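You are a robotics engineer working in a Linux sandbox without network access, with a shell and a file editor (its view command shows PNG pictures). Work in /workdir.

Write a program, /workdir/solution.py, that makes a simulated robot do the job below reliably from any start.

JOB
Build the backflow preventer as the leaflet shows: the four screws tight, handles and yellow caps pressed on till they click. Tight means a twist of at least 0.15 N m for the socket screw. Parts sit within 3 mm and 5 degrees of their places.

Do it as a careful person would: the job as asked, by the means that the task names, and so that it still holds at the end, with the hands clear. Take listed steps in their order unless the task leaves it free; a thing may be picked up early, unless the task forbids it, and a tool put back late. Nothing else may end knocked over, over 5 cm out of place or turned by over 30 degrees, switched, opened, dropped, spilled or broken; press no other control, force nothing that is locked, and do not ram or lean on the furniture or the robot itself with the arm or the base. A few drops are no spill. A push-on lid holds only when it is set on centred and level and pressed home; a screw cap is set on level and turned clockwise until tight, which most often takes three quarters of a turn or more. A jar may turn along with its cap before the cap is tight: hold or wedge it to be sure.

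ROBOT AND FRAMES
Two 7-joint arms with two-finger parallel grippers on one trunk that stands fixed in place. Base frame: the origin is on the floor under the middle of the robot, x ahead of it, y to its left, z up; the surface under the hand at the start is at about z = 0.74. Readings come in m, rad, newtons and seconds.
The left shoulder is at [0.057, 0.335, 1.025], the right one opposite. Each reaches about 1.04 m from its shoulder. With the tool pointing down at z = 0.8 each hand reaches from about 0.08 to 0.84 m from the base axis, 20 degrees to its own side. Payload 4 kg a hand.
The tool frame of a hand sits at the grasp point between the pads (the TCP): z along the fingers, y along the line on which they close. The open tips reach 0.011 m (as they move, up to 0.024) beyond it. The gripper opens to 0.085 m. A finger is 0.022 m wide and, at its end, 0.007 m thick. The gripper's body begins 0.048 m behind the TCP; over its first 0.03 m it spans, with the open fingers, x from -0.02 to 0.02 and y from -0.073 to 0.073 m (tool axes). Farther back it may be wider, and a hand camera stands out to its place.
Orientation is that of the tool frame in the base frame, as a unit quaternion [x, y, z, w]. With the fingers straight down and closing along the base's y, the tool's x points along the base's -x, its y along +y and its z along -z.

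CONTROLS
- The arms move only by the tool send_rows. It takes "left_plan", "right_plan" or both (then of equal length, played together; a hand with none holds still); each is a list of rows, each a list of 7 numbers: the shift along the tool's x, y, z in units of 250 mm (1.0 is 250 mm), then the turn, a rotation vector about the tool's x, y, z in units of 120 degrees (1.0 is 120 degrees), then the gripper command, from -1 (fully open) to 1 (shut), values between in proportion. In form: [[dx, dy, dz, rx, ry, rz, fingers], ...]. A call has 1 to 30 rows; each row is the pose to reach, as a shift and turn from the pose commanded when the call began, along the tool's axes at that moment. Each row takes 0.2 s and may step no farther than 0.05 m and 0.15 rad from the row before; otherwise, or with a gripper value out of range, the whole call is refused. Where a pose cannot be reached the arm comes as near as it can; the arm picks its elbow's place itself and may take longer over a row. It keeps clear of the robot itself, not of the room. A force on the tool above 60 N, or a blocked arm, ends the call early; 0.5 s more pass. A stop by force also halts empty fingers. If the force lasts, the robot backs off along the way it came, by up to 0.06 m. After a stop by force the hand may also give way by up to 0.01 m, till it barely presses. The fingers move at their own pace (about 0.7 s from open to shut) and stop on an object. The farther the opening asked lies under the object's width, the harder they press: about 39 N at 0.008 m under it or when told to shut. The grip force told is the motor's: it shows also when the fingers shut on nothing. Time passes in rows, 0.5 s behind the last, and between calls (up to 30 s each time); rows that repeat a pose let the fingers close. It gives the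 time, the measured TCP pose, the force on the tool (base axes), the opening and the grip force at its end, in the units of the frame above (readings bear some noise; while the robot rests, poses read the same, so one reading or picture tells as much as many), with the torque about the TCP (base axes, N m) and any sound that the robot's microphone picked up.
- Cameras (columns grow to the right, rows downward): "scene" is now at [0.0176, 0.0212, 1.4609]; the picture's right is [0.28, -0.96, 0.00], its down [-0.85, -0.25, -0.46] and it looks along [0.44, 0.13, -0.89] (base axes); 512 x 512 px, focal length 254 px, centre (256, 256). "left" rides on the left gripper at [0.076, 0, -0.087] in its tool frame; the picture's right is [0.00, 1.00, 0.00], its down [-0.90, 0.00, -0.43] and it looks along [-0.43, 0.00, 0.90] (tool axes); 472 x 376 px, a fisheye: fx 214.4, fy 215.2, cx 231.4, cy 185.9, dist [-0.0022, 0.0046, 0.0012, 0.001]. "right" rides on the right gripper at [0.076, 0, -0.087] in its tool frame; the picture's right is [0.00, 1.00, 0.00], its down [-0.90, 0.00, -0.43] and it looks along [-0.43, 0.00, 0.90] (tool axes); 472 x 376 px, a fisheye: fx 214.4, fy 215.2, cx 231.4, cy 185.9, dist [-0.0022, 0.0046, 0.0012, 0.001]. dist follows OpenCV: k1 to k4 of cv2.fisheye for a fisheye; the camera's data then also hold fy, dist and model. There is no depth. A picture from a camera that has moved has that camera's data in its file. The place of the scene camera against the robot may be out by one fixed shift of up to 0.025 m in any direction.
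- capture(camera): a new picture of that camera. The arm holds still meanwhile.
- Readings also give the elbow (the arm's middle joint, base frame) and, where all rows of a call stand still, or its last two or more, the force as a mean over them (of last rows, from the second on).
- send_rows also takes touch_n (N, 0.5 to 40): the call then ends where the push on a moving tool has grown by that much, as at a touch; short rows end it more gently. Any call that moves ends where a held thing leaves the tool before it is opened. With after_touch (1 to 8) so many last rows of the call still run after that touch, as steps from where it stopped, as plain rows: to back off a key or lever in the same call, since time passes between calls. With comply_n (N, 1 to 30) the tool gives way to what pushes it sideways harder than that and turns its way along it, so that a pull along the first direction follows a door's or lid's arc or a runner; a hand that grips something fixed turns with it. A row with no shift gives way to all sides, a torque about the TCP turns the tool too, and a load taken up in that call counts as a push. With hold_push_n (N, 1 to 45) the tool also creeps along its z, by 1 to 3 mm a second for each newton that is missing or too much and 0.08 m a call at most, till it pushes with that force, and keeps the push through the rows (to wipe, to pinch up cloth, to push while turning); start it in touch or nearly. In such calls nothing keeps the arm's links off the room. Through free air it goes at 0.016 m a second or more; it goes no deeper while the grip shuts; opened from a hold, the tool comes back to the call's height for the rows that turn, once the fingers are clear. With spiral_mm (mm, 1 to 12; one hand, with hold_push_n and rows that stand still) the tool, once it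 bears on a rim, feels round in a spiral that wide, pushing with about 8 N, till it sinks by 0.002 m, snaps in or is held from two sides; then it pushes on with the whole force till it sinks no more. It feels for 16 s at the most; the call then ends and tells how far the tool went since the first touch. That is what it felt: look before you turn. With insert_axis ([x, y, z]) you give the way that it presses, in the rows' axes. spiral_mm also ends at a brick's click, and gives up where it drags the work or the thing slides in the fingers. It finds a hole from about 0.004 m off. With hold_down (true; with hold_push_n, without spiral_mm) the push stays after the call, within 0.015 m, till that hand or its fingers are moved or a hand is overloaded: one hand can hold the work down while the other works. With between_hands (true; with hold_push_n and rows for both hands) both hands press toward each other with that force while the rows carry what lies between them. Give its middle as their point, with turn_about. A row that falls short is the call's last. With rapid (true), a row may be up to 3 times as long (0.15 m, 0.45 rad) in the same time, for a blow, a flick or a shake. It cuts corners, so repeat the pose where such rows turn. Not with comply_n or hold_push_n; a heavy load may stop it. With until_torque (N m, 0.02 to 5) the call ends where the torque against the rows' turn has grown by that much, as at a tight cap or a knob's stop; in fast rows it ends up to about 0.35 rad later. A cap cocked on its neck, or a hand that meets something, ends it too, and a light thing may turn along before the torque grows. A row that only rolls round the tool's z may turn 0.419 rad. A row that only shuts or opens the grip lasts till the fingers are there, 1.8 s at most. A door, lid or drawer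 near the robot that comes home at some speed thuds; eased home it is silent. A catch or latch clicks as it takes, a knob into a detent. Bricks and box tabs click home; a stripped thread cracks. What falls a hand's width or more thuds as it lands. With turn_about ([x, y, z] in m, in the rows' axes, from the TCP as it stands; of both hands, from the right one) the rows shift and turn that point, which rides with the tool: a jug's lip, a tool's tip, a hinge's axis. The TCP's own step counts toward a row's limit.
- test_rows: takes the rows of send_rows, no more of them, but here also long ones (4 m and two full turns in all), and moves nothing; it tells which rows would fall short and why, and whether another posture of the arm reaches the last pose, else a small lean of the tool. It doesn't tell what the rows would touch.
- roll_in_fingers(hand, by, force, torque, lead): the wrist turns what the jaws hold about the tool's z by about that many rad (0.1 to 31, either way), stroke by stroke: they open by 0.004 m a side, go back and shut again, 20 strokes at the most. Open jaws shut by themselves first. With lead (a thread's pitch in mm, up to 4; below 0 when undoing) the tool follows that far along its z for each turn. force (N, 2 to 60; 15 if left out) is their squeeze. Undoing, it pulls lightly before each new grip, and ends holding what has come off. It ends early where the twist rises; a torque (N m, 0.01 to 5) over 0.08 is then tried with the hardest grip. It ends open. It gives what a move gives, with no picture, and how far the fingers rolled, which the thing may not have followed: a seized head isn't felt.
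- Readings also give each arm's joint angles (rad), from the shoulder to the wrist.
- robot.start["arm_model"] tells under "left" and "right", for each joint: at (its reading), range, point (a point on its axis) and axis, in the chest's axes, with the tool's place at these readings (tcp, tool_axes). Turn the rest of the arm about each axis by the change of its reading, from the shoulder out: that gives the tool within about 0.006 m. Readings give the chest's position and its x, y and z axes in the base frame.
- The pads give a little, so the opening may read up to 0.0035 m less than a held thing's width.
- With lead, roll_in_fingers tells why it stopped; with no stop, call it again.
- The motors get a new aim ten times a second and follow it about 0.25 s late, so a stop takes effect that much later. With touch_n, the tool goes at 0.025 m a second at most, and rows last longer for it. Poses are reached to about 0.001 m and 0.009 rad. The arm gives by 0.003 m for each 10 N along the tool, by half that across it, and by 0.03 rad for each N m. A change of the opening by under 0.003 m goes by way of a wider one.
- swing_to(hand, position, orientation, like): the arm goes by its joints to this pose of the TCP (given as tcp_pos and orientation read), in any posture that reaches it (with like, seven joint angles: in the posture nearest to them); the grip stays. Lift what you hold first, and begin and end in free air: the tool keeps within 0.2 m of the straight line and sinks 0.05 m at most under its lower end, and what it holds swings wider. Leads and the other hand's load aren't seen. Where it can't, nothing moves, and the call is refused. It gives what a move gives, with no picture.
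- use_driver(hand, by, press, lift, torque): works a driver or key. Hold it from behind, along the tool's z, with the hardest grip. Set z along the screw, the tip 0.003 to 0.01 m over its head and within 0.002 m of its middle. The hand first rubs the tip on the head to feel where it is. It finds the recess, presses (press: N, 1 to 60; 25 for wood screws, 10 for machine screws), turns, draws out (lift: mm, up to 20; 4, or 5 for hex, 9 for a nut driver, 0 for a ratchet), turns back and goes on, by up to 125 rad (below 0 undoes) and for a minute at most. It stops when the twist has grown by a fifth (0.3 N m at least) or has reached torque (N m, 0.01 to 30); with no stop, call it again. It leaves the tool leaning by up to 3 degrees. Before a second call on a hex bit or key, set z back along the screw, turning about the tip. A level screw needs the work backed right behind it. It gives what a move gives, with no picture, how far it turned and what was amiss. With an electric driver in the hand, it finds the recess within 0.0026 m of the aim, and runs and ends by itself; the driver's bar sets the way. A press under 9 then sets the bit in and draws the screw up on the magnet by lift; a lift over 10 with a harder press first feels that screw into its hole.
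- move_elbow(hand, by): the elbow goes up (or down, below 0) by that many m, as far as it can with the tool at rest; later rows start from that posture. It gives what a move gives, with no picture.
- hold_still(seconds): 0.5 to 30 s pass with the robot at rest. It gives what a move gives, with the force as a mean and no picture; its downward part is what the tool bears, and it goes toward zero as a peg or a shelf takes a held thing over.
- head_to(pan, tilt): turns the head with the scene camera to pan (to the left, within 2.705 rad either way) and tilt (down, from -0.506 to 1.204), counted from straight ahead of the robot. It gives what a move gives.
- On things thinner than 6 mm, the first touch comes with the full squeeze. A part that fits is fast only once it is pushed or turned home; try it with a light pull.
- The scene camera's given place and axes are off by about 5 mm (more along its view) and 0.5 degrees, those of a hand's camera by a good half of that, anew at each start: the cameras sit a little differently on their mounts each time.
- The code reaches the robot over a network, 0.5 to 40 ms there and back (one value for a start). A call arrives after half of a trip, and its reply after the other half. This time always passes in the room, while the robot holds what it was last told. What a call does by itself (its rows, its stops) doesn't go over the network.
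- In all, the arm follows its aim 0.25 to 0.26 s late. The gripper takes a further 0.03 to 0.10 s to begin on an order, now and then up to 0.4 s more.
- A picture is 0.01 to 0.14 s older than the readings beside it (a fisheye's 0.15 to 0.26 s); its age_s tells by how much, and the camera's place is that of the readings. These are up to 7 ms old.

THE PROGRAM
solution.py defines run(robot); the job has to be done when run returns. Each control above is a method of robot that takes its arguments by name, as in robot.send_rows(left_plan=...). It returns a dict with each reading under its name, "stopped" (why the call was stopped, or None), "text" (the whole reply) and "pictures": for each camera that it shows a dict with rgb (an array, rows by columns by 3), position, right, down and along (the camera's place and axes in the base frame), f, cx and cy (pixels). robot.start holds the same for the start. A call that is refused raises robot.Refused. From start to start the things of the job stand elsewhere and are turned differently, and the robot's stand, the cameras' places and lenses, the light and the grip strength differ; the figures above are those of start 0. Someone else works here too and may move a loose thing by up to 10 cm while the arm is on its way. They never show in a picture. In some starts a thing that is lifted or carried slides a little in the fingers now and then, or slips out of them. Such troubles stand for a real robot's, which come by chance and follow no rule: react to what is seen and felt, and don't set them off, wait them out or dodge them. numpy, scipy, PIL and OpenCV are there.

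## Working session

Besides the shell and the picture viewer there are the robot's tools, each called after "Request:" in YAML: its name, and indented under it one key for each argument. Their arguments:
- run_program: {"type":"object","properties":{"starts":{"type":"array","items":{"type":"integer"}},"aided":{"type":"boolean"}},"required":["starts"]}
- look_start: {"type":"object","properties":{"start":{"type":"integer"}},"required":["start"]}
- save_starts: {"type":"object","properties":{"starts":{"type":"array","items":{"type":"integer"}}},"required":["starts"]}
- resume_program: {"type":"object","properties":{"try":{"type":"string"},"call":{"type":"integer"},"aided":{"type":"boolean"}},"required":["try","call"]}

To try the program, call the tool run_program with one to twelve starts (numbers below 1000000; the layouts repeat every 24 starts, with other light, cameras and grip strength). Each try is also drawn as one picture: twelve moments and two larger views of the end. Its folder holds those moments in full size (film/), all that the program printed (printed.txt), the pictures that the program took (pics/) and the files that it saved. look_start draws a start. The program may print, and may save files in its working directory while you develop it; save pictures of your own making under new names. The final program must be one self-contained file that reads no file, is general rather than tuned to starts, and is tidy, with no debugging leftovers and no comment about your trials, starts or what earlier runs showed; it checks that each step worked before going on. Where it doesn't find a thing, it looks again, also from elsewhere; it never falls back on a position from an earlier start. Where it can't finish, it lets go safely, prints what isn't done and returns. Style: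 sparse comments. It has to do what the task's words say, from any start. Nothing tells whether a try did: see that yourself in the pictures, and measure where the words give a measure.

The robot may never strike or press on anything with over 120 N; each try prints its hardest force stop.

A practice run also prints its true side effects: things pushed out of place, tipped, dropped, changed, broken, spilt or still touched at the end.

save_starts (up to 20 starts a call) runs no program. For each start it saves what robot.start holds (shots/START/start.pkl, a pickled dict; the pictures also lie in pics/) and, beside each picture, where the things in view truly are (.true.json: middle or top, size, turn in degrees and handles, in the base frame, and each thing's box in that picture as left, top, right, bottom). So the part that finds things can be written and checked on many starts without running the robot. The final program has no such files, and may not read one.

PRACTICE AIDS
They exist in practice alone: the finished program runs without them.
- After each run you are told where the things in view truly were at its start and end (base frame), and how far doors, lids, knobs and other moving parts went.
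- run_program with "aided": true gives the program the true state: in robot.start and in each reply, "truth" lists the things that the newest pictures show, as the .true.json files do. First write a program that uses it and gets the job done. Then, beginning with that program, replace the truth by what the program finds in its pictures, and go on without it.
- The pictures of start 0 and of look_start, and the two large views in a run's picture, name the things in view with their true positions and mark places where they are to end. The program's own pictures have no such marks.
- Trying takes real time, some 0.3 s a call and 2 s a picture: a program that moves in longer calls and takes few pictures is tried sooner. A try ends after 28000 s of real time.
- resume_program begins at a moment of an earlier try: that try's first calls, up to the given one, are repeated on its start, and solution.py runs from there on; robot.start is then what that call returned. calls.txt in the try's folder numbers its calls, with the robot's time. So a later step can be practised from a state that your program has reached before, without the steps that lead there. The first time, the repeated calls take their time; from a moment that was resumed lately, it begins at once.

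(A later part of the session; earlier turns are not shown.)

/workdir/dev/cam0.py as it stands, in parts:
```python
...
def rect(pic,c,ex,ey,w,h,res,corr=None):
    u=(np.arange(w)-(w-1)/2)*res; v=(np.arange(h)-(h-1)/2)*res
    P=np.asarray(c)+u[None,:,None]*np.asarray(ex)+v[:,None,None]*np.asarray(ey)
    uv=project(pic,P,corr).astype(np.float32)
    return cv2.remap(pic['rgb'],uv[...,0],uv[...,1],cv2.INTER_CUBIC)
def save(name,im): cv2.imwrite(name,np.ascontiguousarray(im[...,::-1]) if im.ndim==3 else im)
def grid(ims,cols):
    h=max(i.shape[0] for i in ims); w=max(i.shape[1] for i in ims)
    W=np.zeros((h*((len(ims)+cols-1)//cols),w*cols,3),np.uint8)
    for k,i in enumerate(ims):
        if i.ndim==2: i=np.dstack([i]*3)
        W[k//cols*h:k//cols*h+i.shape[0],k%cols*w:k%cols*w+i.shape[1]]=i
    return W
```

```bash
cd /workdir; ls; ls dev runs; cat dev/lib0.py
```

```text
dev
pics
runs
shots
solution.py
start0
v
dev:
cam0.py
e1.py
e10.py
e11.py
e12.py
e2.py
e3.py
e4.py
e5.py
e6.py
e7.py
e8.py
e9.py
edge0.py
lib0.py
mont.py
t1.py
t2.py
t3.py
t4.py
t5.py
t6.py

runs:
003_start5
004_start0
005_start0
006_start0
007_start0
008_start0
009_start0
010_start0
011_start0
012_start0
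013_start0
014_start0
015_start0
import math, time, pickle
import numpy as np
import cv2
from scipy.spatial.transform import Rotation as Rot

def down(yaw, tilt=0.0):
    """Tool pointing down; yaw 0: camera on the robot's side. tilt>0 leans the fingers away from the camera side."""
    R0 = np.diag([-1.0, 1.0, -1.0])
    return Rot.from_euler('z', yaw).as_matrix() @ Rot.from_euler('y', -tilt).as_matrix() @ R0

class Arm:
    def __init__(s, robot, side):
        s.r, s.side = robot, side
        s.read(robot.start)
        s.grip = -1.0 if s.gap > 0.08 else 1.0
    def read(s, rep):
        s.rep = rep
        s.p = np.array(rep[s.side + '_tcp_pos'])
        s.R = Rot.from_quat(rep[s.side + '_orientation']).as_matrix()
        s.gap = rep[s.side + '_finger_gap']
        s.F = np.array(rep[s.side + '_ft_force'])
        s.T = np.array(rep[s.side + '_ft_torque'])
        s.q = np.array(rep[s.side + '_joint angles'])
        return rep
    def send(s, rows, **kw):
        return s.read(s.r.send_rows(**{s.side + '_plan': [list(map(float, r)) for r in rows]}, **kw))
    def rows(s, p, R, step=0.04, turn=0.14, grip=None):
        d = s.R.T @ (np.asarray(p) - s.p)
        w = Rot.from_matrix(s.R.T @ R).as_rotvec()
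        n = max(1, math.ceil(np.linalg.norm(d) / step), math.ceil(np.linalg.norm(w) / turn))
        g = s.grip if grip is None else grip
        return [list(d * k / n / 0.25) + list(w * k / n / math.radians(120)) + [g] for k in range(1, n + 1)]
    def go(s, p, R=None, step=0.04, grip=None, **kw):
        R = s.R if R is None else R
        if grip is not None: s.grip = grip
        while True:
            rows = s.rows(p, R, step)
            rep = s.send(rows[:30], **kw)
            if len(rows) <= 30 or rep['stopped']: return rep
    def fingers(s, gap):
        s.grip = float(np.clip(1 - 2 * gap / 0.085, -1, 1))
        return s.send([[0] * 6 + [s.grip]])
    def look(s):
        rep = s.r.capture(camera=s.side)
        return rep

np.set_printoptions(precision=2,suppress=True,linewidth=150)
def tip(gap): return float(np.interp(gap,[0,0.015,0.031,0.044,0.056,0.07,0.085],[0.0239,0.0241,0.0234,0.0219,0.0196,0.016,0.011]))
def extra(rep):
    return ' | '.join(l for l in rep['text'].split('\n') if not l.startswith(('time','left_','right_','chest','head','left joints','right joints')))
def fine(a,p,R,tol=0.0004,n=6):
    p=np.array(p)
    for k in range(n):
        e=p-a.p
        if np.linalg.norm(e[:2])<tol and abs(e[2])<0.001: break
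        a.go(a.p+e*(1 if k==0 else 0.6),R)
    return k
def tr(rep,name,near):
    c=[t for t in rep['truth'] if t['name']==name]
    return min(c,key=lambda t:np.linalg.norm(np.array(t['centre'][:2])-near[:2])) if c else None
LOG=[]
def shot(a,name):
    rep=a.look(); LOG.append((name,a.side,a.p.copy(),a.R.copy(),rep['pictures'][a.side],rep.get('truth'),a.gap)); pickle.dump(LOG,open('log.pkl','wb')); return rep
def pick(a,c,ztip,width,yaw,opening=None,sq=0.009,up=0.87):
    R=down(yaw); opening=opening or width+0.014
    a.go([a.p[0],a.p[1],max(a.p[2],up)])
    a.go([c[0],c[1],up],R,grip=1-2*opening/0.085)
    z=ztip+tip(width)
    a.go([c[0],c[1],z+0.025],R); a.go([c[0],c[1],z],R,step=0.01); k=fine(a,[c[0],c[1],z],R)
    a.fingers(max(0,width-sq)); off=np.array([c[0],c[1],z])-a.p
    print('pick',k,off*1000,'gap',a.gap,a.rep[a.side+'_grip_force'],a.F)
    a.go([c[0],c[1],up],R)
    return a.R.T@off
def spiral(a,push,mm=3):
    p0=a.p.copy(); t0=a.rep['time']
    rep=a.send([[0]*6+[a.grip]]*2,hold_push_n=push,spiral_mm=mm)
    print('spiral',(a.p-p0)*1000,a.p*1000,a.F,'t %.1f'%(rep['time']-t0),extra(rep)); return rep
def touch(a,d,n=3,step=0.002):
    rep=a.go(a.p+[0,0,-d],step=step,touch_n=n); print('touch',a.p*1000,a.F,a.T,extra(rep)[:200]); return rep
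B=np.array([0.4951,0.141,0.8])

def relax(a):
    for k in range(4):
        a.read(a.r.hold_still(seconds=0.5)); F=np.array(a.rep[a.side+'_mean force'])
        if np.linalg.norm(F)<1.8: break
        a.send([list(a.R.T@(F*[0.00015,0.00015,0.0003])/0.25)+[0,0,0,a.grip]])
    print('  relax',k,a.p*1000,F)
def release(a,gap,up=0.03):
    relax(a); p=a.p.copy(); a.fingers(gap); d=a.p-p
    a.go(a.p+[0,0,up],step=0.006); print('  release',d*1000,(a.p-p)*1000)
def show(a,name,t):
    x=tr(shot(a,name),name,t); print('  ',name,a.p*1000,x and (x['centre'],x['yaw'],x['tilt'],x['foot_top_z']))
def touch(a,d,n=3,step=0.002):
    rep=a.go(a.p+[0,0,-d],step=step,touch_n=n); print('  touch',a.p*1000,a.F,a.T,(rep['stopped'] or '')[:20],rep.get('sound'),extra(rep).split('got')[-1]); return rep

def grab(a,name,c,ztip,width,yaw,tilt=0.0,opening=None,up=0.87,useyaw=False):
    c=np.array(c); opening=opening or width+0.014
    while True:
        R=down(yaw,tilt)
        a.go([a.p[0],a.p[1],max(a.p[2],up)])
        T=lambda c:np.array([c[0],c[1],ztip])-R[:,2]*tip(width)
        a.go([*T(c)[:2],up],R,grip=1-2*opening/0.085); a.go(T(c)+[0,0,0.04],R)
        t=tr(a.look(),name,c); n=np.array(t['centre'][:2])
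        if np.linalg.norm(n-c)<0.003: break
        print('MOVED',name,t); c=n
        if useyaw: yaw=math.radians(t['yaw']%180)
    a.go(T(c),R,step=0.01); k=fine(a,T(c),R)
    a.fingers(max(0,width-0.009)); print('grab',name,k,(T(c)-a.p)*1000,a.gap,a.rep[a.side+'_grip_force'])
    r=a.go([a.p[0],a.p[1],up],R)
    if r['stopped']: print('LIFT',extra(r))
    return c
def carry(a,p,R,up=0.87):
    r=a.go([p[0],p[1],up],R)
    if r['stopped']: print('CARRY',a.p,a.gap,extra(r))
    a.go(p,R); fine(a,p,R)
    return a.gap

def roll(a,ang,dz=0,rate=0.4,**kw):
    n=max(1,math.ceil(abs(ang)/rate))
    return a.send([[0,0,dz*k/n/0.25,0,0,ang*k/n/math.radians(120),a.grip] for k in range(1,n+1)],**kw)
def yaw_of(a): return math.atan2(-a.R[1,0],-a.R[0,0])
```

```bash
cd /workdir; cat dev/cam0.py dev/edge0.py dev/mont.py; cat dev/e12.py
```

```text
import numpy as np, cv2, pickle, json
from scipy.spatial.transform import Rotation as Rot
def axes(pic): 
    M=np.array([pic['right'],pic['down'],pic['along']],float).T
    u,s,vt=np.linalg.svd(M); return u@vt
def project(pic,P,corr=None):
    R=axes(pic); c=np.array(pic['position'],float)
    if corr is not None:
        c=c+R@corr[:3]; R=R@Rot.from_rotvec(corr[3:6]).as_matrix()
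    q=(np.asarray(P,float)-c)@R
    if pic.get('model')=='fisheye':
        r=np.hypot(q[...,0],q[...,1]); th=np.arctan2(r,q[...,2]); k=pic['dist']; t2=th*th
        d=th*(1+t2*(k[0]+t2*(k[1]+t2*(k[2]+t2*k[3]))))/np.maximum(r,1e-12)
        return np.stack([pic['f']*q[...,0]*d+pic['cx'],pic['fy']*q[...,1]*d+pic['cy']],-1)
    return np.stack([pic['f']*q[...,0]/q[...,2]+pic['cx'],pic['f']*q[...,1]/q[...,2]+pic['cy']],-1)
def rect(pic,c,ex,ey,w,h,res,corr=None):
    u=(np.arange(w)-(w-1)/2)*res; v=(np.arange(h)-(h-1)/2)*res
    P=np.asarray(c)+u[None,:,None]*np.asarray(ex)+v[:,None,None]*np.asarray(ey)
    uv=project(pic,P,corr).astype(np.float32)
    return cv2.remap(pic['rgb'],uv[...,0],uv[...,1],cv2.INTER_CUBIC)
def save(name,im): cv2.imwrite(name,np.ascontiguousarray(im[...,::-1]) if im.ndim==3 else im)
def grid(ims,cols):
    h=max(i.shape[0] for i in ims); w=max(i.shape[1] for i in ims)
    W=np.zeros((h*((len(ims)+cols-1)//cols),w*cols,3),np.uint8)
    for k,i in enumerate(ims):
        if i.ndim==2: i=np.dstack([i]*3)
        W[k//cols*h:k//cols*h+i.shape[0],k%cols*w:k%cols*w+i.shape[1]]=i
    return W
from cam0 import *
from scipy.optimize import least_squares
from scipy import ndimage as ndi
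def circle(cx,cy,z,r,n=24,a0=0,a1=2*np.pi):
    a=a0+(np.arange(n)+0.5)/n*(a1-a0)
    return np.c_[cx+r*np.cos(a),cy+r*np.sin(a),np.full(n,z)], np.c_[-np.sin(a),np.cos(a),np.zeros(n)]
def line(a,b,n):
    a,b=np.array(a,float),np.array(b,float); t=(np.arange(n)+0.5)/n
    return a+t[:,None]*(b-a), np.tile((b-a)/np.linalg.norm(b-a),(n,1))
def join(*c): return np.vstack([x[0] for x in c]),np.vstack([x[1] for x in c])
def place(m,x,y,z,yaw):
    R=Rot.from_euler('z',yaw).as_matrix(); return m[0]@R.T+[x,y,z], m[1]@R.T
def edges(pic,m,corr,reach):
    uv=project(pic,m[0],corr); t=project(pic,m[0]+1e-4*m[1],corr)-uv; t/=np.linalg.norm(t,axis=1,keepdims=True)
    n=np.c_[t[:,1],-t[:,0]]
    s=np.arange(-reach-1.5,reach+1.51,0.25)
    im=pic['rgb'].astype(np.float32)
    prof=0
    for o in (-0.8,0,0.8):
        q=(uv[:,None]+s[None,:,None]*n[:,None]+o*t[:,None]).astype(np.float32)
        prof=prof+cv2.remap(im,q[...,0],q[...,1],cv2.INTER_CUBIC)/3
    g=np.linalg.norm(ndi.gaussian_filter1d(prof,2.0,axis=1,order=1),axis=2)*4
    pk=np.zeros_like(g,bool); pk[:,6:-6]=(g[:,6:-6]>=g[:,5:-7])&(g[:,6:-6]>g[:,7:-5])
    k=np.argmax(np.where(pk,np.sqrt(g)*np.exp(-0.5*(s/reach)**2),0),1); k=np.clip(k,1,len(s)-2); i=np.arange(len(k))
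    a,b,c=g[i,k-1],g[i,k],g[i,k+1]
    d=s[k]+0.25*np.clip(0.5*(a-c)/np.minimum(a-2*b+c,-1e-6),-1,1)
    ok=pk[i,k]&(b>5)&(uv[:,0]>5)&(uv[:,0]<466)&(uv[:,1]>5)&(uv[:,1]<370)
    return uv+d[:,None]*n,n,np.where(ok,np.minimum(b/25,1),0)
def fit(pics,model,x0,sig,reaches=(8,5,3,2,1.5,1.5),corr=None):
    x=np.array(x0,float); sig=np.array(sig,float)
    gc=(lambda x:x[:6]) if corr is None else (lambda x:corr)
    for reach in reaches:
        m=model(x); E=[edges(p,m,gc(x),reach) for p in pics]
        def res(u):
            x=u*sig+x0; m=model(x)
            return np.concatenate([w*((project(p,m[0],gc(x))-e)*n).sum(1) for p,(e,n,w) in zip(pics,E)]+[u*0.3])
        r=least_squares(res,(x-x0)/sig,loss='cauchy',f_scale=max(0.3,reach/5))
        x=r.x*sig+x0
    return x,r,E
def draw(pic,m,corr,S=4,pad=12):
    uv=project(pic,m[0],corr); lo=np.maximum(uv.min(0)-pad,0).astype(int); hi=(uv.max(0)+pad).astype(int)
    im=cv2.resize(pic['rgb'][lo[1]:hi[1],lo[0]:hi[0]],None,fx=S,fy=S,interpolation=cv2.INTER_CUBIC)
    for p in (uv-lo+0.5)*S-0.5: cv2.circle(im,(int(round(p[0])),int(round(p[1]))),1,(255,0,255),-1)
    return im[::-1,::-1]
import sys,glob
from PIL import Image, ImageDraw
def mont(files,out,cols=3,scale=1.0,rot=True,crop=None):
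    ims=[]
    for f in files:
        im=Image.open(f).convert('RGB')
        if crop: im=im.crop(crop)
        if rot and 'scene' not in f: im=im.rotate(180)
        im=im.resize((int(im.width*scale),int(im.height*scale)),Image.LANCZOS)
        ImageDraw.Draw(im).text((3,3),f.split('/')[-1],fill=(255,255,0))
        ims.append(im)
    w=max(i.width for i in ims);h=max(i.height for i in ims)
    W=Image.new('RGB',(w*cols,h*((len(ims)+cols-1)//cols)))
    for i,im in enumerate(ims): W.paste(im,(i%cols*w,i//cols*h))
    W.save(out)
if __name__=='__main__':
    mont(sys.argv[4:],sys.argv[1],int(sys.argv[2]),float(sys.argv[3]))
def run(robot):
    L, Rr = Arm(robot, 'left'), Arm(robot, 'right')
    L.grip=0.9; t=B+[-0.018,0.058,0]
    def sy():
        x=tr(L.rep,'socket screw',t); return x and (x['yaw'],x['foot_top_z'])
    L.fingers(0.02)
    z=L.p[2]
    for k in range(14):
        roll(L,(-1.8-L.q[6]))
        fine(L,[t[0],t[1],z],down(yaw_of(L)),tol=0.0007,n=2)
        L.fingers(0.0); y0=yaw_of(L)
        r=roll(L,4.2,4.2/6.283*0.00125,until_torque=0.1)
        z=max(z-4.2/6.283*0.00125,0.842)
        print(k,L.p*1000,L.T,'%.2f'%((y0-yaw_of(L))%6.283),sy())
        L.fingers(0.02)
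        if r['stopped']: break
    show(L,'socket screw',t)
    roll(L,(-1.0-L.q[6])); fine(L,[t[0],t[1],0.842],down(yaw_of(L)))
    for tq in (0.15,0.2,0.25,0.3,0.4):
        t0=L.rep['time']
        rep=L.read(robot.roll_in_fingers(hand='left',by=6,force=40,torque=tq,lead=1.25)); print(tq,L.p*1000,L.q[6],L.gap,'%.1f'%(rep['time']-t0),extra(rep)); show(L,'socket screw',t)
    L.grip=0.5
    L.go(L.p+[0,0,0.05],step=0.01); L.go([0.45,0.2,0.93],down(0.3))
    grab(L,'tee hex key',(0.498,0.356),0.848,0.016,math.radians(-2),up=0.99); L.fingers(0)
    shot(L,'key'); print(tr(L.rep,'tee hex key',t),L.p)
    R=down(1.5); carry(L,[t[0],t[1],0.825+0.005+0.098+tip(0.016)],R,0.99); show(L,'tee hex key',t)
    for tq in (0.15,0.25,0.4,0.7):
        t0=L.rep['time']
        rep=L.read(robot.use_driver(hand='left',by=3,press=10,lift=5,torque=tq)); print(tq,L.p*1000,L.q[6],L.T,'%.1f'%(rep['time']-t0),extra(rep)); show(L,'socket screw',t); show(L,'tee hex key',t)
        R=down(yaw_of(L)); p=[t[0],t[1],0.825+0.005+0.098+tip(0.016)]; L.go(L.p+[0,0,0.008]); L.go(p,R); fine(L,p,R)
```

View /workdir/start0/pics/000_scene.png

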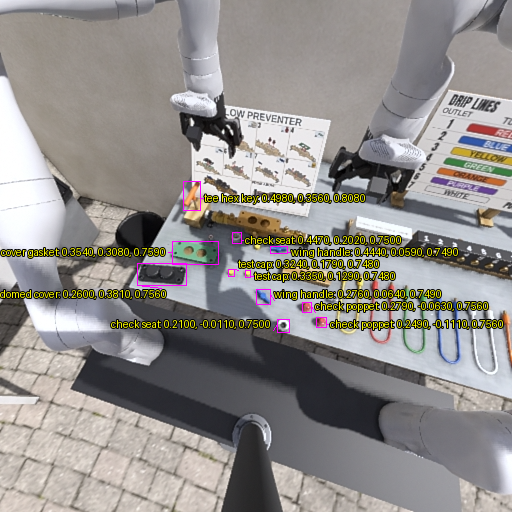

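```bash
cd /workdir; ls shots/0 shots/0/pics; python3 -c "
import pickle,json
s=pickle.load(open('shots/0/start.pkl','rb'))
for k,v in s.items():
    if k not in('pictures','text'): print(k,str(v)[:1500])
print({k:v for k,v in s['pictures']['scene'].items() if k!='rgb'})
print({k:v for k,v in s['pictures']['left'].items() if k!='rgb'})
t=json.load(open('shots/0/pics/000_scene.true.json'))
print(str(t)[:5000])
"; cat dev/t3.py | head -60
```

```text
shots/0:
pics
start.pkl

shots/0/pics:
000_left.json
000_left.png
000_left.true.json
000_right.json
000_right.png
000_right.true.json
000_scene.json
000_scene.png
000_scene.true.json
stopped None
time 0.0
left_tcp_pos [0.5311, 0.2744, 1.0126]
left_orientation [-0.001, 1.0, 0.0, 0.0]
left_ft_force [0.0, -0.7, 0.4]
left_ft_torque [0.0, -0.02, 0.02]
left_finger_gap 0.0853
left_grip_force 0.1
left_joint angles [-0.541, 0.754, -1.302, 1.401, 0.723, 1.513, 2.423]
left_elbow [0.2983, 0.4878, 1.3344]
right_tcp_pos [0.4515, -0.0863, 1.0506]
right_orientation [-0.001, 1.0, 0.001, 0.001]
right_ft_force [0.5, 0.0, -0.2]
right_ft_torque [0.02, -0.04, 0.02]
right_finger_gap 0.0855
right_grip_force 0.1
right_joint angles [0.305, 0.398, -0.377, 1.375, 0.145, 1.395, 2.461]
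right_elbow [0.2141, -0.2871, 1.4159]
chest position [-0.0002, 0.0002, 1.0246]
chest axes [[1.0, 0.0004, 0.0], [-0.0004, 1.0, 0.0], [0.0, 0.0, 1.0]]
head pan, tilt [0.281, 1.094]
arm_model {'left': {'at': [-0.54105, 0.75381, -1.30149, 1.4015, 0.72204, 1.51337, 2.42287], 'range': [[-3.05433, 3.05433], [-2.19911, 2.19911], [-3.05433, 3.05433], [0.03491, 2.53073], [-3.05433, 3.05433], [-2.04204, 2.04204], [-3.05433, 3.05433]], 'point': [[0.06, 0.33, -0.1284], [0.0572, 0.3346, 0.0], [0.1774, 0.4142, 0.1534], [0.2978, 0.4846, 0.311], [0.4516, 0.344, 0.3034], [0.5312, 0.2743, 0.2974], [0.5312, 0.2741, 0.1299]], 'axis': [[0.0, 0.0, -1.0], [-0.5151, 0.8572, 0.0], [0.5867, 0.3525, 0.729], [0.4654, 0.59, -0.6598], [0.7521, -0.6566, -0.0567], [0.6577, 0.7533, 0.0001], [0.0006, -0.0004, -1.0]], 'slides': [False, False, False, False, False, False, False], 'tcp': [0.5313, 0.2741, -0.0122], 'tool_axes': [[-1.0, -0.001, -0.0006], [-0.001, 1.0, -0.0004], [0.0006, -0.0004, -1.0]]}, 'right': {'at': [0.30578, 0.39724, -0.37769, 1.37497, 0.14504, 1.39522, 2.46109], 'range': [[-3.05433, 3.05433], [-2.19911, 2.19911], [-3.05433, 3.05433], [0.03491, 2.53073], [-3.05433, 3.05433], [-2.04204, 2.04204], [-3.05433, 3.05433]], 'point': [[0.06, -0.33, -0.1284], [0.0616, -0.3351, 0.0], [0.1411, -0.3167, 0.194], [0.2149, -0.2872, 0.3889], [0.3704, -0.1528, 0.3537], [0.4513, -0.0869, 0.3353], [0.4513, -0.0866, 0.1679]], 'axis': [[0.0, 0.0, 1.0], [-0.3011, 0.9536, 0.0], [-0.3689, -0.1165, -0.9222], [-0.6041, 0.784, 0.1426], [-0.7646, -0.6207, 0.1733], [-0.6302, 0.7764, 0.0003], [-0.0009, -0.0011, 1.0]], 'slides': [False, False, False, False, False, False, False], 'tcp': [0.4515, -0.0865, 0.0258
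{'position': array([0.0176, 0.0212, 1.4609]), 'right': array([ 0.2775, -0.9607,  0.    ]), 'down': array([-0.8536, -0.2466, -0.459 ]), 'along': array([ 0.4409,  0.1274, -0.8885]), 'f': 253.8, 'cx': 256.0, 'cy': 256.0, 'age_s': 0.042}
{'position': array([0.4553, 0.2748, 1.0994]), 'right': array([-1.e-04,  1.e+00, -8.e-04]), 'down': array([9.028e-01, 5.000e-04, 4.301e-01]), 'along': array([ 4.301e-01, -7.000e-04, -9.028e-01]), 'f': 214.4, 'cx': 231.4, 'cy': 185.9, 'fy': 215.2, 'dist': array([-0.0022,  0.0046,  0.0012,  0.001 ]), 'model': 'fisheye', 'age_s': 0.154}
{'time_s': 0.0, 'things': [{'name': 'check seat', 'centre': [0.21, -0.011, 0.75], 'size': [0.031, 0.031, 0.02], 'yaw': -173.0, 'tilt': 0, 'foot_top_z': [0.74, 0.76], 'box': [277, 319, 289, 332]}, {'name': 'check poppet', 'centre': [0.279, -0.063, 0.756], 'size': [0.026, 0.026, 0.032], 'yaw': -110.0, 'tilt': 0, 'foot_top_z': [0.74, 0.772], 'box': [302, 302, 311, 312]}, {'name': 'check seat', 'centre': [0.447, 0.202, 0.75], 'size': [0.031, 0.031, 0.02], 'yaw': -72.0, 'tilt': 0, 'foot_top_z': [0.74, 0.76], 'box': [232, 232, 241, 243]}, {'name': 'check poppet', 'centre': [0.249, -0.111, 0.756], 'size': [0.026, 0.026, 0.032], 'yaw': 81.0, 'tilt': 0, 'foot_top_z': [0.74, 0.772], 'box': [316, 317, 326, 327]}, {'name': 'cover gasket', 'centre': [0.354, 0.308, 0.759], 'size': [0.138, 0.056, 0.003], 'yaw': -86.0, 'tilt': 0, 'foot_top_z': [0.758, 0.761], 'box': [172, 241, 218, 264]}, {'name': 'domed cover', 'centre': [0.26, 0.381, 0.756], 'size': [0.138, 0.056, 0.032], 'yaw': 101.0, 'tilt': 0, 'foot_top_z': [0.74, 0.772], 'box': [137, 263, 186, 285]}, {'name': 'socket screw', 'centre': [0.413, 0.276, 0.756], 'size': [0.013, 0.013, 0.033], 'yaw': 174.0, 'tilt': 0, 'foot_top_z': [0.74, 0.773]}, {'name': 'socket screw', 'centre':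 [0.477, -0.086, 0.756], 'size': [0.013, 0.013, 0.033], 'yaw': 16.0, 'tilt': 0, 'foot_top_z': [0.74, 0.773]}, {'name': 'socket screw', 'centre': [0.32, -0.137, 0.756], 'size': [0.013, 0.013, 0.033], 'yaw': -89.0, 'tilt': 0, 'foot_top_z': [0.74, 0.773]}, {'name': 'socket screw', 'centre': [0.302, -0.181, 0.756], 'size': [0.013, 0.013, 0.033], 'yaw': -85.0, 'tilt': 0, 'foot_top_z': [0.74, 0.773]}, {'name': 'wing handle', 'centre': [0.444, 0.059, 0.749], 'size': [0.054, 0.018, 0.019], 'yaw': -75.0, 'tilt': 0, 'foot_top_z': [0.74, 0.759], 'box': [270, 246, 287, 253]}, {'name': 'wing handle', 'centre': [0.276, 0.064, 0.749], 'size': [0.054, 0.018, 0.019], 'yaw': 59.0, 'tilt': 0, 'foot_top_z': [0.74, 0.759], 'box': [256, 289, 270, 304]}, {'name': 'test cap', 'centre': [0.434, 0.127, 0.748], 'size': [0.016, 0.016, 0.016], 'yaw': -11.0, 'tilt': 0, 'foot_top_z': [0.74, 0.756]}, {'name': 'test cap', 'centre': [0.324, 0.179, 0.748], 'size': [0.016, 0.016, 0.016], 'yaw': 58.0, 'tilt': 0, 'foot_top_z': [0.74, 0.756], 'box': [228, 269, 234, 276]}, {'name': 'test cap', 'centre': [0.335, 0.129, 0.748], 'size': [0.016, 0.016, 0.016], 'yaw': 53.0, 'tilt': 0, 'foot_top_z': [0.74, 0.756], 'box': [245, 270, 250, 277]}, {'name': 'tee hex key', 'centre': [0.498, 0.356, 0.808], 'size': [0.096, 0.016, 0.116], 'yaw': -2.0, 'tilt': 0, 'foot_top_z': [0.75, 0.866], 'box': [183, 181, 200, 210]}]}
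from cam0 import *
L=pickle.load(open('runs/005_start0/e2.pkl','rb'))
ims=[]
for n,side,p,R,pic,tr in L:
    if n=='flange':
        im=rect(pic,[0.505,0.135,0.805],[0,-1,0],[-1,0,0],400,220,0.0004)
        ims.append(im)
save('v/a.png',grid(ims,4))
ims=[]
for k,(n,side,p,R,pic,tr) in enumerate([l for l in L if l[0]=='stem']):
        c=np.array([0.505,0.135+(0.115 if k<4 else -0.115),0.795]); d=c-pic['position']; d/=np.linalg.norm(d)
        ex=-np.array(pic['right']); ex-=d*(ex@d); ex/=np.linalg.norm(ex); ey=np.cross(d,ex)
        im=rect(pic,c,ex,ey,400,240,0.00025)
        cv2.putText(im,'%s %.0f'%(n,np.degrees(np.arccos(-d[2]))),(2,12),0,0.45,(255,0,0))
        ims.append(im)
save('v/b.png',np.vstack([cv2.imread('v/a.png')[...,::-1],grid(ims,4)]))
```

```bash
cd /workdir; cat > dev/t7.py <<'E'
from cam0 import *
ims=[]
for s in range(24):
    st=pickle.load(open(f'shots/{s}/start.pkl','rb'))
    im=rect(st['pictures']['scene'],[0.55,0.05,0.76],[0,-1,0],[-1,0,0],300,230,0.004)
    cv2.putText(im,str(s),(2,14),0,0.5,(255,0,0),2)
    ims.append(im)
    print(s,st['left_tcp_pos'],st['right_tcp_pos'],st['head pan, tilt'],st['left_joint angles'][2],st['right_joint angles'][2])
save('v/a.png',grid(ims,6))
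E
python3 dev/t7.py
```

```text
0 [0.5311, 0.2744, 1.0126] [0.4515, -0.0863, 1.0506] [0.281, 1.094] -1.302 -0.377
1 [0.4486, 0.3075, 1.1049] [0.4542, -0.0697, 1.0557] [0.215, 0.998] -1.548 -0.372
2 [0.4435, 0.121, 1.062] [0.445, -0.3122, 1.0442] [-0.012, 0.955] -0.744 -1.574
3 [0.4581, 0.3568, 1.0627] [0.5369, -0.0827, 1.0075] [0.119, 1.007] 1.223 -0.422
4 [0.5127, 0.1803, 1.0394] [0.4279, -0.1677, 1.1101] [0.339, 1.136] -0.661 -0.538
5 [0.5325, 0.1085, 1.0073] [0.4454, -0.3114, 1.0435] [0.016, 0.981] -0.567 -1.571
6 [0.4494, 0.0979, 1.0496] [0.4114, -0.2057, 1.0885] [0.07, 1.094] -0.513 -1.269
7 [0.4223, 0.1818, 1.0774] [0.5098, -0.188, 1.0061] [0.283, 1.094] -0.452 -0.833
8 [0.4269, 0.1707, 1.0848] [0.5132, -0.179, 1.0116] [0.017, 1.121] -0.443 -0.815
9 [0.5104, 0.1862, 1.042] [0.4116, -0.2054, 1.0921] [-0.056, 0.998] -0.651 -1.271
10 [0.4521, 0.084, 1.0839] [0.447, -0.3092, 1.0689] [-0.021, 0.915] -0.339 -1.529
11 [0.4468, 0.3091, 1.1026] [0.4321, -0.1574, 1.0754] [0.049, 0.836] -0.485 -0.731
12 [0.4656, 0.2804, 1.0849] [0.439, -0.1365, 1.0447] [0.276, 1.047] -0.876 -0.658
13 [0.4225, 0.1814, 1.0992] [0.5115, -0.1835, 1.033] [0.105, 1.0] -0.435 -0.819
14 [0.441, 0.1297, 1.0871] [0.4162, -0.1955, 1.1103] [0.0, 0.965] -0.513 -1.056
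15 [0.4918, 0.231, 1.0652] [0.4856, -0.2444, 1.0579] [-0.031, 1.03] -0.541 -1.145
16 [0.4661, 0.2798, 1.0383] [0.3728, -0.0495, 1.0295] [0.272, 0.967] -1.127 -0.192
17 [0.48, 0.2552, 1.0139] [0.4942, -0.2262, 1.0658] [0.195, 1.084] -0.442 -1.009
18 [0.4754, 0.2638, 1.0495] [0.4528, -0.0799, 1.0908] [0.232, 0.955] 1.435 -0.342
19 [0.4447, 0.1175, 1.0604] [0.4504, -0.304, 1.0829] [-0.077, 1.129] -0.552 -1.473
20 [0.4373, 0.1421, 1.0472] [0.4069, -0.214, 1.0987] [0.209, 0.967] -0.754 -1.295
21 [0.4311, 0.16, 1.0621] [0.4042, -0.2196, 1.0889] [0.038, 1.119] -1.061 -1.304
22 [0.4555, 0.2962, 1.0994] [0.4995, -0.2149, 1.0259] [0.056, 1.1] -1.232 -1.084
23 [0.4118, 0.2045, 1.0919] [0.4081, -0.212, 1.1106] [0.204, 1.051] -0.661 -1.337
```

View /workdir/v/a.png

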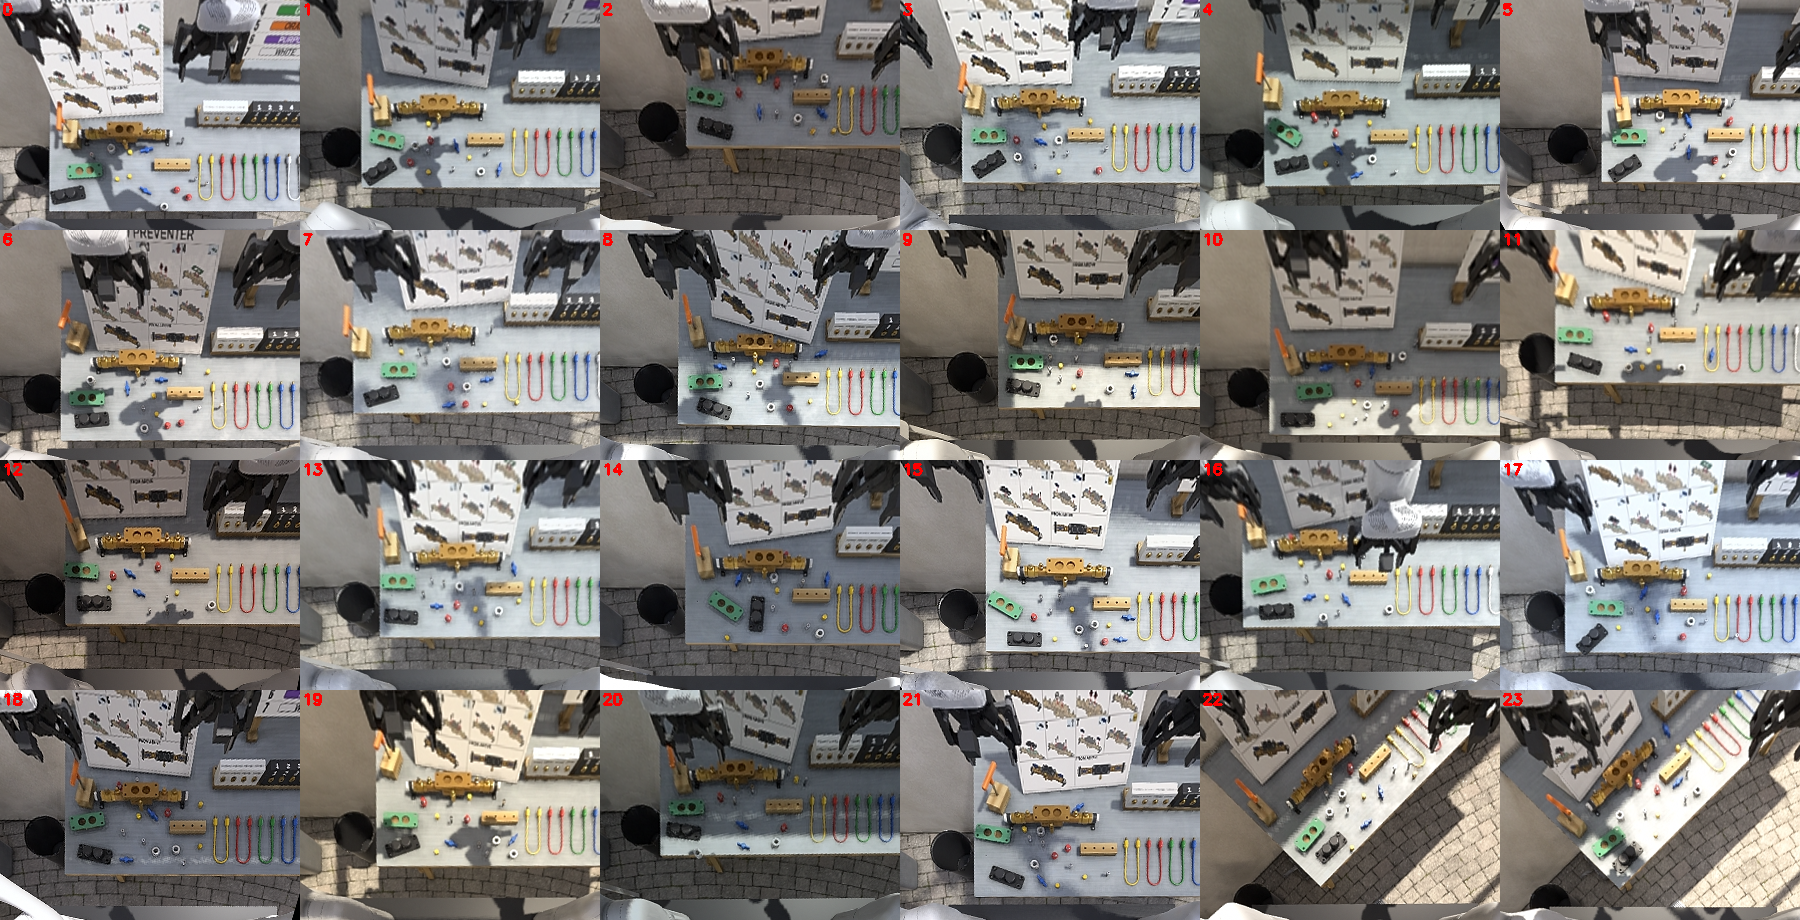

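```bash
cd /workdir; cat > dev/t8.py <<'E'
from cam0 import *
import glob,time
def brass(im):
    f=im.astype(np.float32)+8
    w=np.median(f.reshape(-1,3),0); f=f/(w/w.mean())**0.7
    s=f.sum(2); r,g,b=f[...,0]/s,f[...,1]/s,f[...,2]/s
    return np.clip(((r-b)-0.10)/0.12,0,1)*np.clip((g-b-0.03)/0.05,0,1)*np.clip((r-g+0.0)/0.03,0,1)
def find(pic):
    res=0.004; n=300; c=np.array([0.6,0.05,0.785])
    im=rect(pic,c,[1,0,0],[0,1,0],n,n,res); m=brass(im)
    k=(np.arange(121)-60)*res; best=(-1e9,)
    for yaw in np.radians(np.arange(-80,81,2)):
        a=k[None]*np.cos(yaw)+k[:,None]*np.sin(yaw); b=-k[None]*np.sin(yaw)+k[:,None]*np.cos(yaw)
        ins=((abs(a)<0.016)&(abs(b)<0.17))|((abs(a-0.006)<0.028)&(abs(b)<0.069))
        out=(abs(a)<0.055)&(abs(b)<0.19)&~ins&(abs(a)>0.026)
        t=(ins/ins.sum()-0.7*out/out.sum()).astype(np.float32)
        s=cv2.filter2D(m,-1,t,borderType=cv2.BORDER_CONSTANT); i,j=np.unravel_index(s.argmax(),s.shape)
        if s[i,j]>best[0]: best=(s[i,j],c[0]+(j-(n-1)/2)*res,c[1]+(i-(n-1)/2)*res,yaw)
    return best
B={}
for s in range(24):
    st=pickle.load(open(f'shots/{s}/start.pkl','rb')); t0=time.time()
    b=find(st['pictures']['scene']); B[s]=b[1:]
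    T={}
    for f in glob.glob(f'shots/{s}/pics/*.true.json'):
        for t in json.load(open(f))['things']: T[(t['name'],tuple(t['centre']))]=t
    R=Rot.from_euler('z',b[3]).as_matrix()[:2,:2]
    loc=lambda t:np.round((np.array(t['centre'][:2])-b[1:3])@R*1000).astype(int)
    lf=[(t['name'][:10],loc(t),round(t['yaw']-np.degrees(b[3])),t['size']) for t in T.values() if 'leaf' in t['name'] or 'sheet' in t['name']]
    P=np.array([loc(t) for t in T.values() if t['name'] in('check seat','check poppet','cover gasket','domed cover','socket screw','wing handle','test cap')])
    print(s,'%.2f %.3f %.3f %d'%(b[0],b[1],b[2],np.degrees(b[3])),len(P),P.min(0),P.max(0),[(t['name'][:9],*map(int,loc(t))) for t in T.values() if loc(t)[0]>-30 and t['size'][0]<0.09],[tuple(map(int,loc(t))) for t in T.values() if 'key' in t['name']],lf)
    names=set(k[0] for k in T)
pickle.dump(B,open('v/B.pkl','wb')); print(names)
E
python3 dev/t8.py
```

```text
0 0.78 0.458 0.144 0 15 [-248 -325] [ 19 237] [('check sea', -11, 58), ('socket sc', 19, -230), ('wing hand', -14, -85), ('test cap', -24, -17)] [(40, 212)] []
1 0.77 0.562 0.092 0 14 [-259 -242] [-66 241] [] [(-23, 222)] []
2 0.71 0.734 -0.008 0 13 [-236 -277] [-25 232] [('socket sc', -25, 124), ('test cap', -28, 20)] [] []
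3 0.77 0.582 0.092 0 15 [-246 -267] [ 64 206] [('wing hand', 64, 53)] [] []
4 0.78 0.570 0.084 0 15 [-288 -277] [ 30 231] [('check sea', 30, 42)] [(28, 276)] []
5 0.76 0.578 -0.072 0 14 [-262 -202] [ 30 235] [('check sea', -21, 91), ('socket sc', 30, -202)] [(-15, 237), (-15, 237)] []
6 0.80 0.466 0.096 0 15 [-226 -331] [  4 199] [('wing hand', -29, -96), ('test cap', 4, -284)] [] [('backflow l', array([183, -52]), -92, [0.42, 0.193, 0.265])]
7 0.79 0.582 0.128 0 15 [-260 -327] [ 33 216] [('socket sc', 33, -226)] [] []
8 0.78 0.526 0.028 0 15 [-218 -256] [ 11 213] [('socket sc', -29, 100), ('wing hand', 11, -256), ('test cap', -26, -10)] [] []
9 0.80 0.602 -0.056 0 15 [-248 -236] [ 41 212] [('check pop', 41, 41)] [(-13, 230)] []
10 0.82 0.490 0.060 0 15 [-256 -291] [ 70 182] [('check sea', 19, -240), ('socket sc', 70, -291), ('wing hand', -25, 68)] [(-6, 201)] []
11 0.76 0.698 0.124 0 15 [-252 -307] [-12 245] [('socket sc', -12, -244)] [] []
12 0.74 0.654 0.076 0 15 [-272 -256] [ 43 260] [('check sea', 43, 72)] [] []
13 0.75 0.602 0.020 0 15 [-255 -225] [-39 258] [] [] []
14 0.84 0.582 -0.008 0 15 [-269 -253] [ 52 150] [('check pop', 52, -87)] [(19, 231)] []
15 0.73 0.546 -0.012 0 15 [-287 -253] [-92 237] [] [(35, 212)] []
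16 0.70 0.650 0.168 0 14 [-276 -293] [-58 178] [] [] []
17 0.77 0.542 0.080 0 15 [-245 -363] [ 11 221] [('test cap', 11, -260)] [(36, 270)] []
18 0.82 0.570 0.088 0 15 [-236 -237] [ 89 221] [('check pop', 74, 91), ('socket sc', 89, 19), ('test cap', 6, -237)] [(43, 225)] []
19 0.75 0.606 0.036 0 15 [-272 -237] [-38 217] [] [] []
20 0.80 0.654 0.100 0 13 [-308 -281] [ 14 212] [('socket sc', 14, -215), ('test cap', -11, -247)] [(-12, 208)] []
21 0.80 0.486 0.040 0 15 [-249 -221] [ 64 234] [('wing hand', 64, -105), ('test cap', -21, 111)] [(91, 209)] []
22 0.80 0.670 0.152 48 15 [-265 -253] [ 46 214] [('check pop', 46, -123)] [(96, 269)] []
23 0.79 0.658 0.152 46 13 [-229 -268] [ 34 218] [('wing hand', 34, -268)] [(34, 265), (34, 265)] []
{'check poppet', 'tee hex key', 'check seat', 'test cap', 'cover gasket', 'socket screw', 'gasket rest', 'domed cover', 'wing handle', 'key block'}
```

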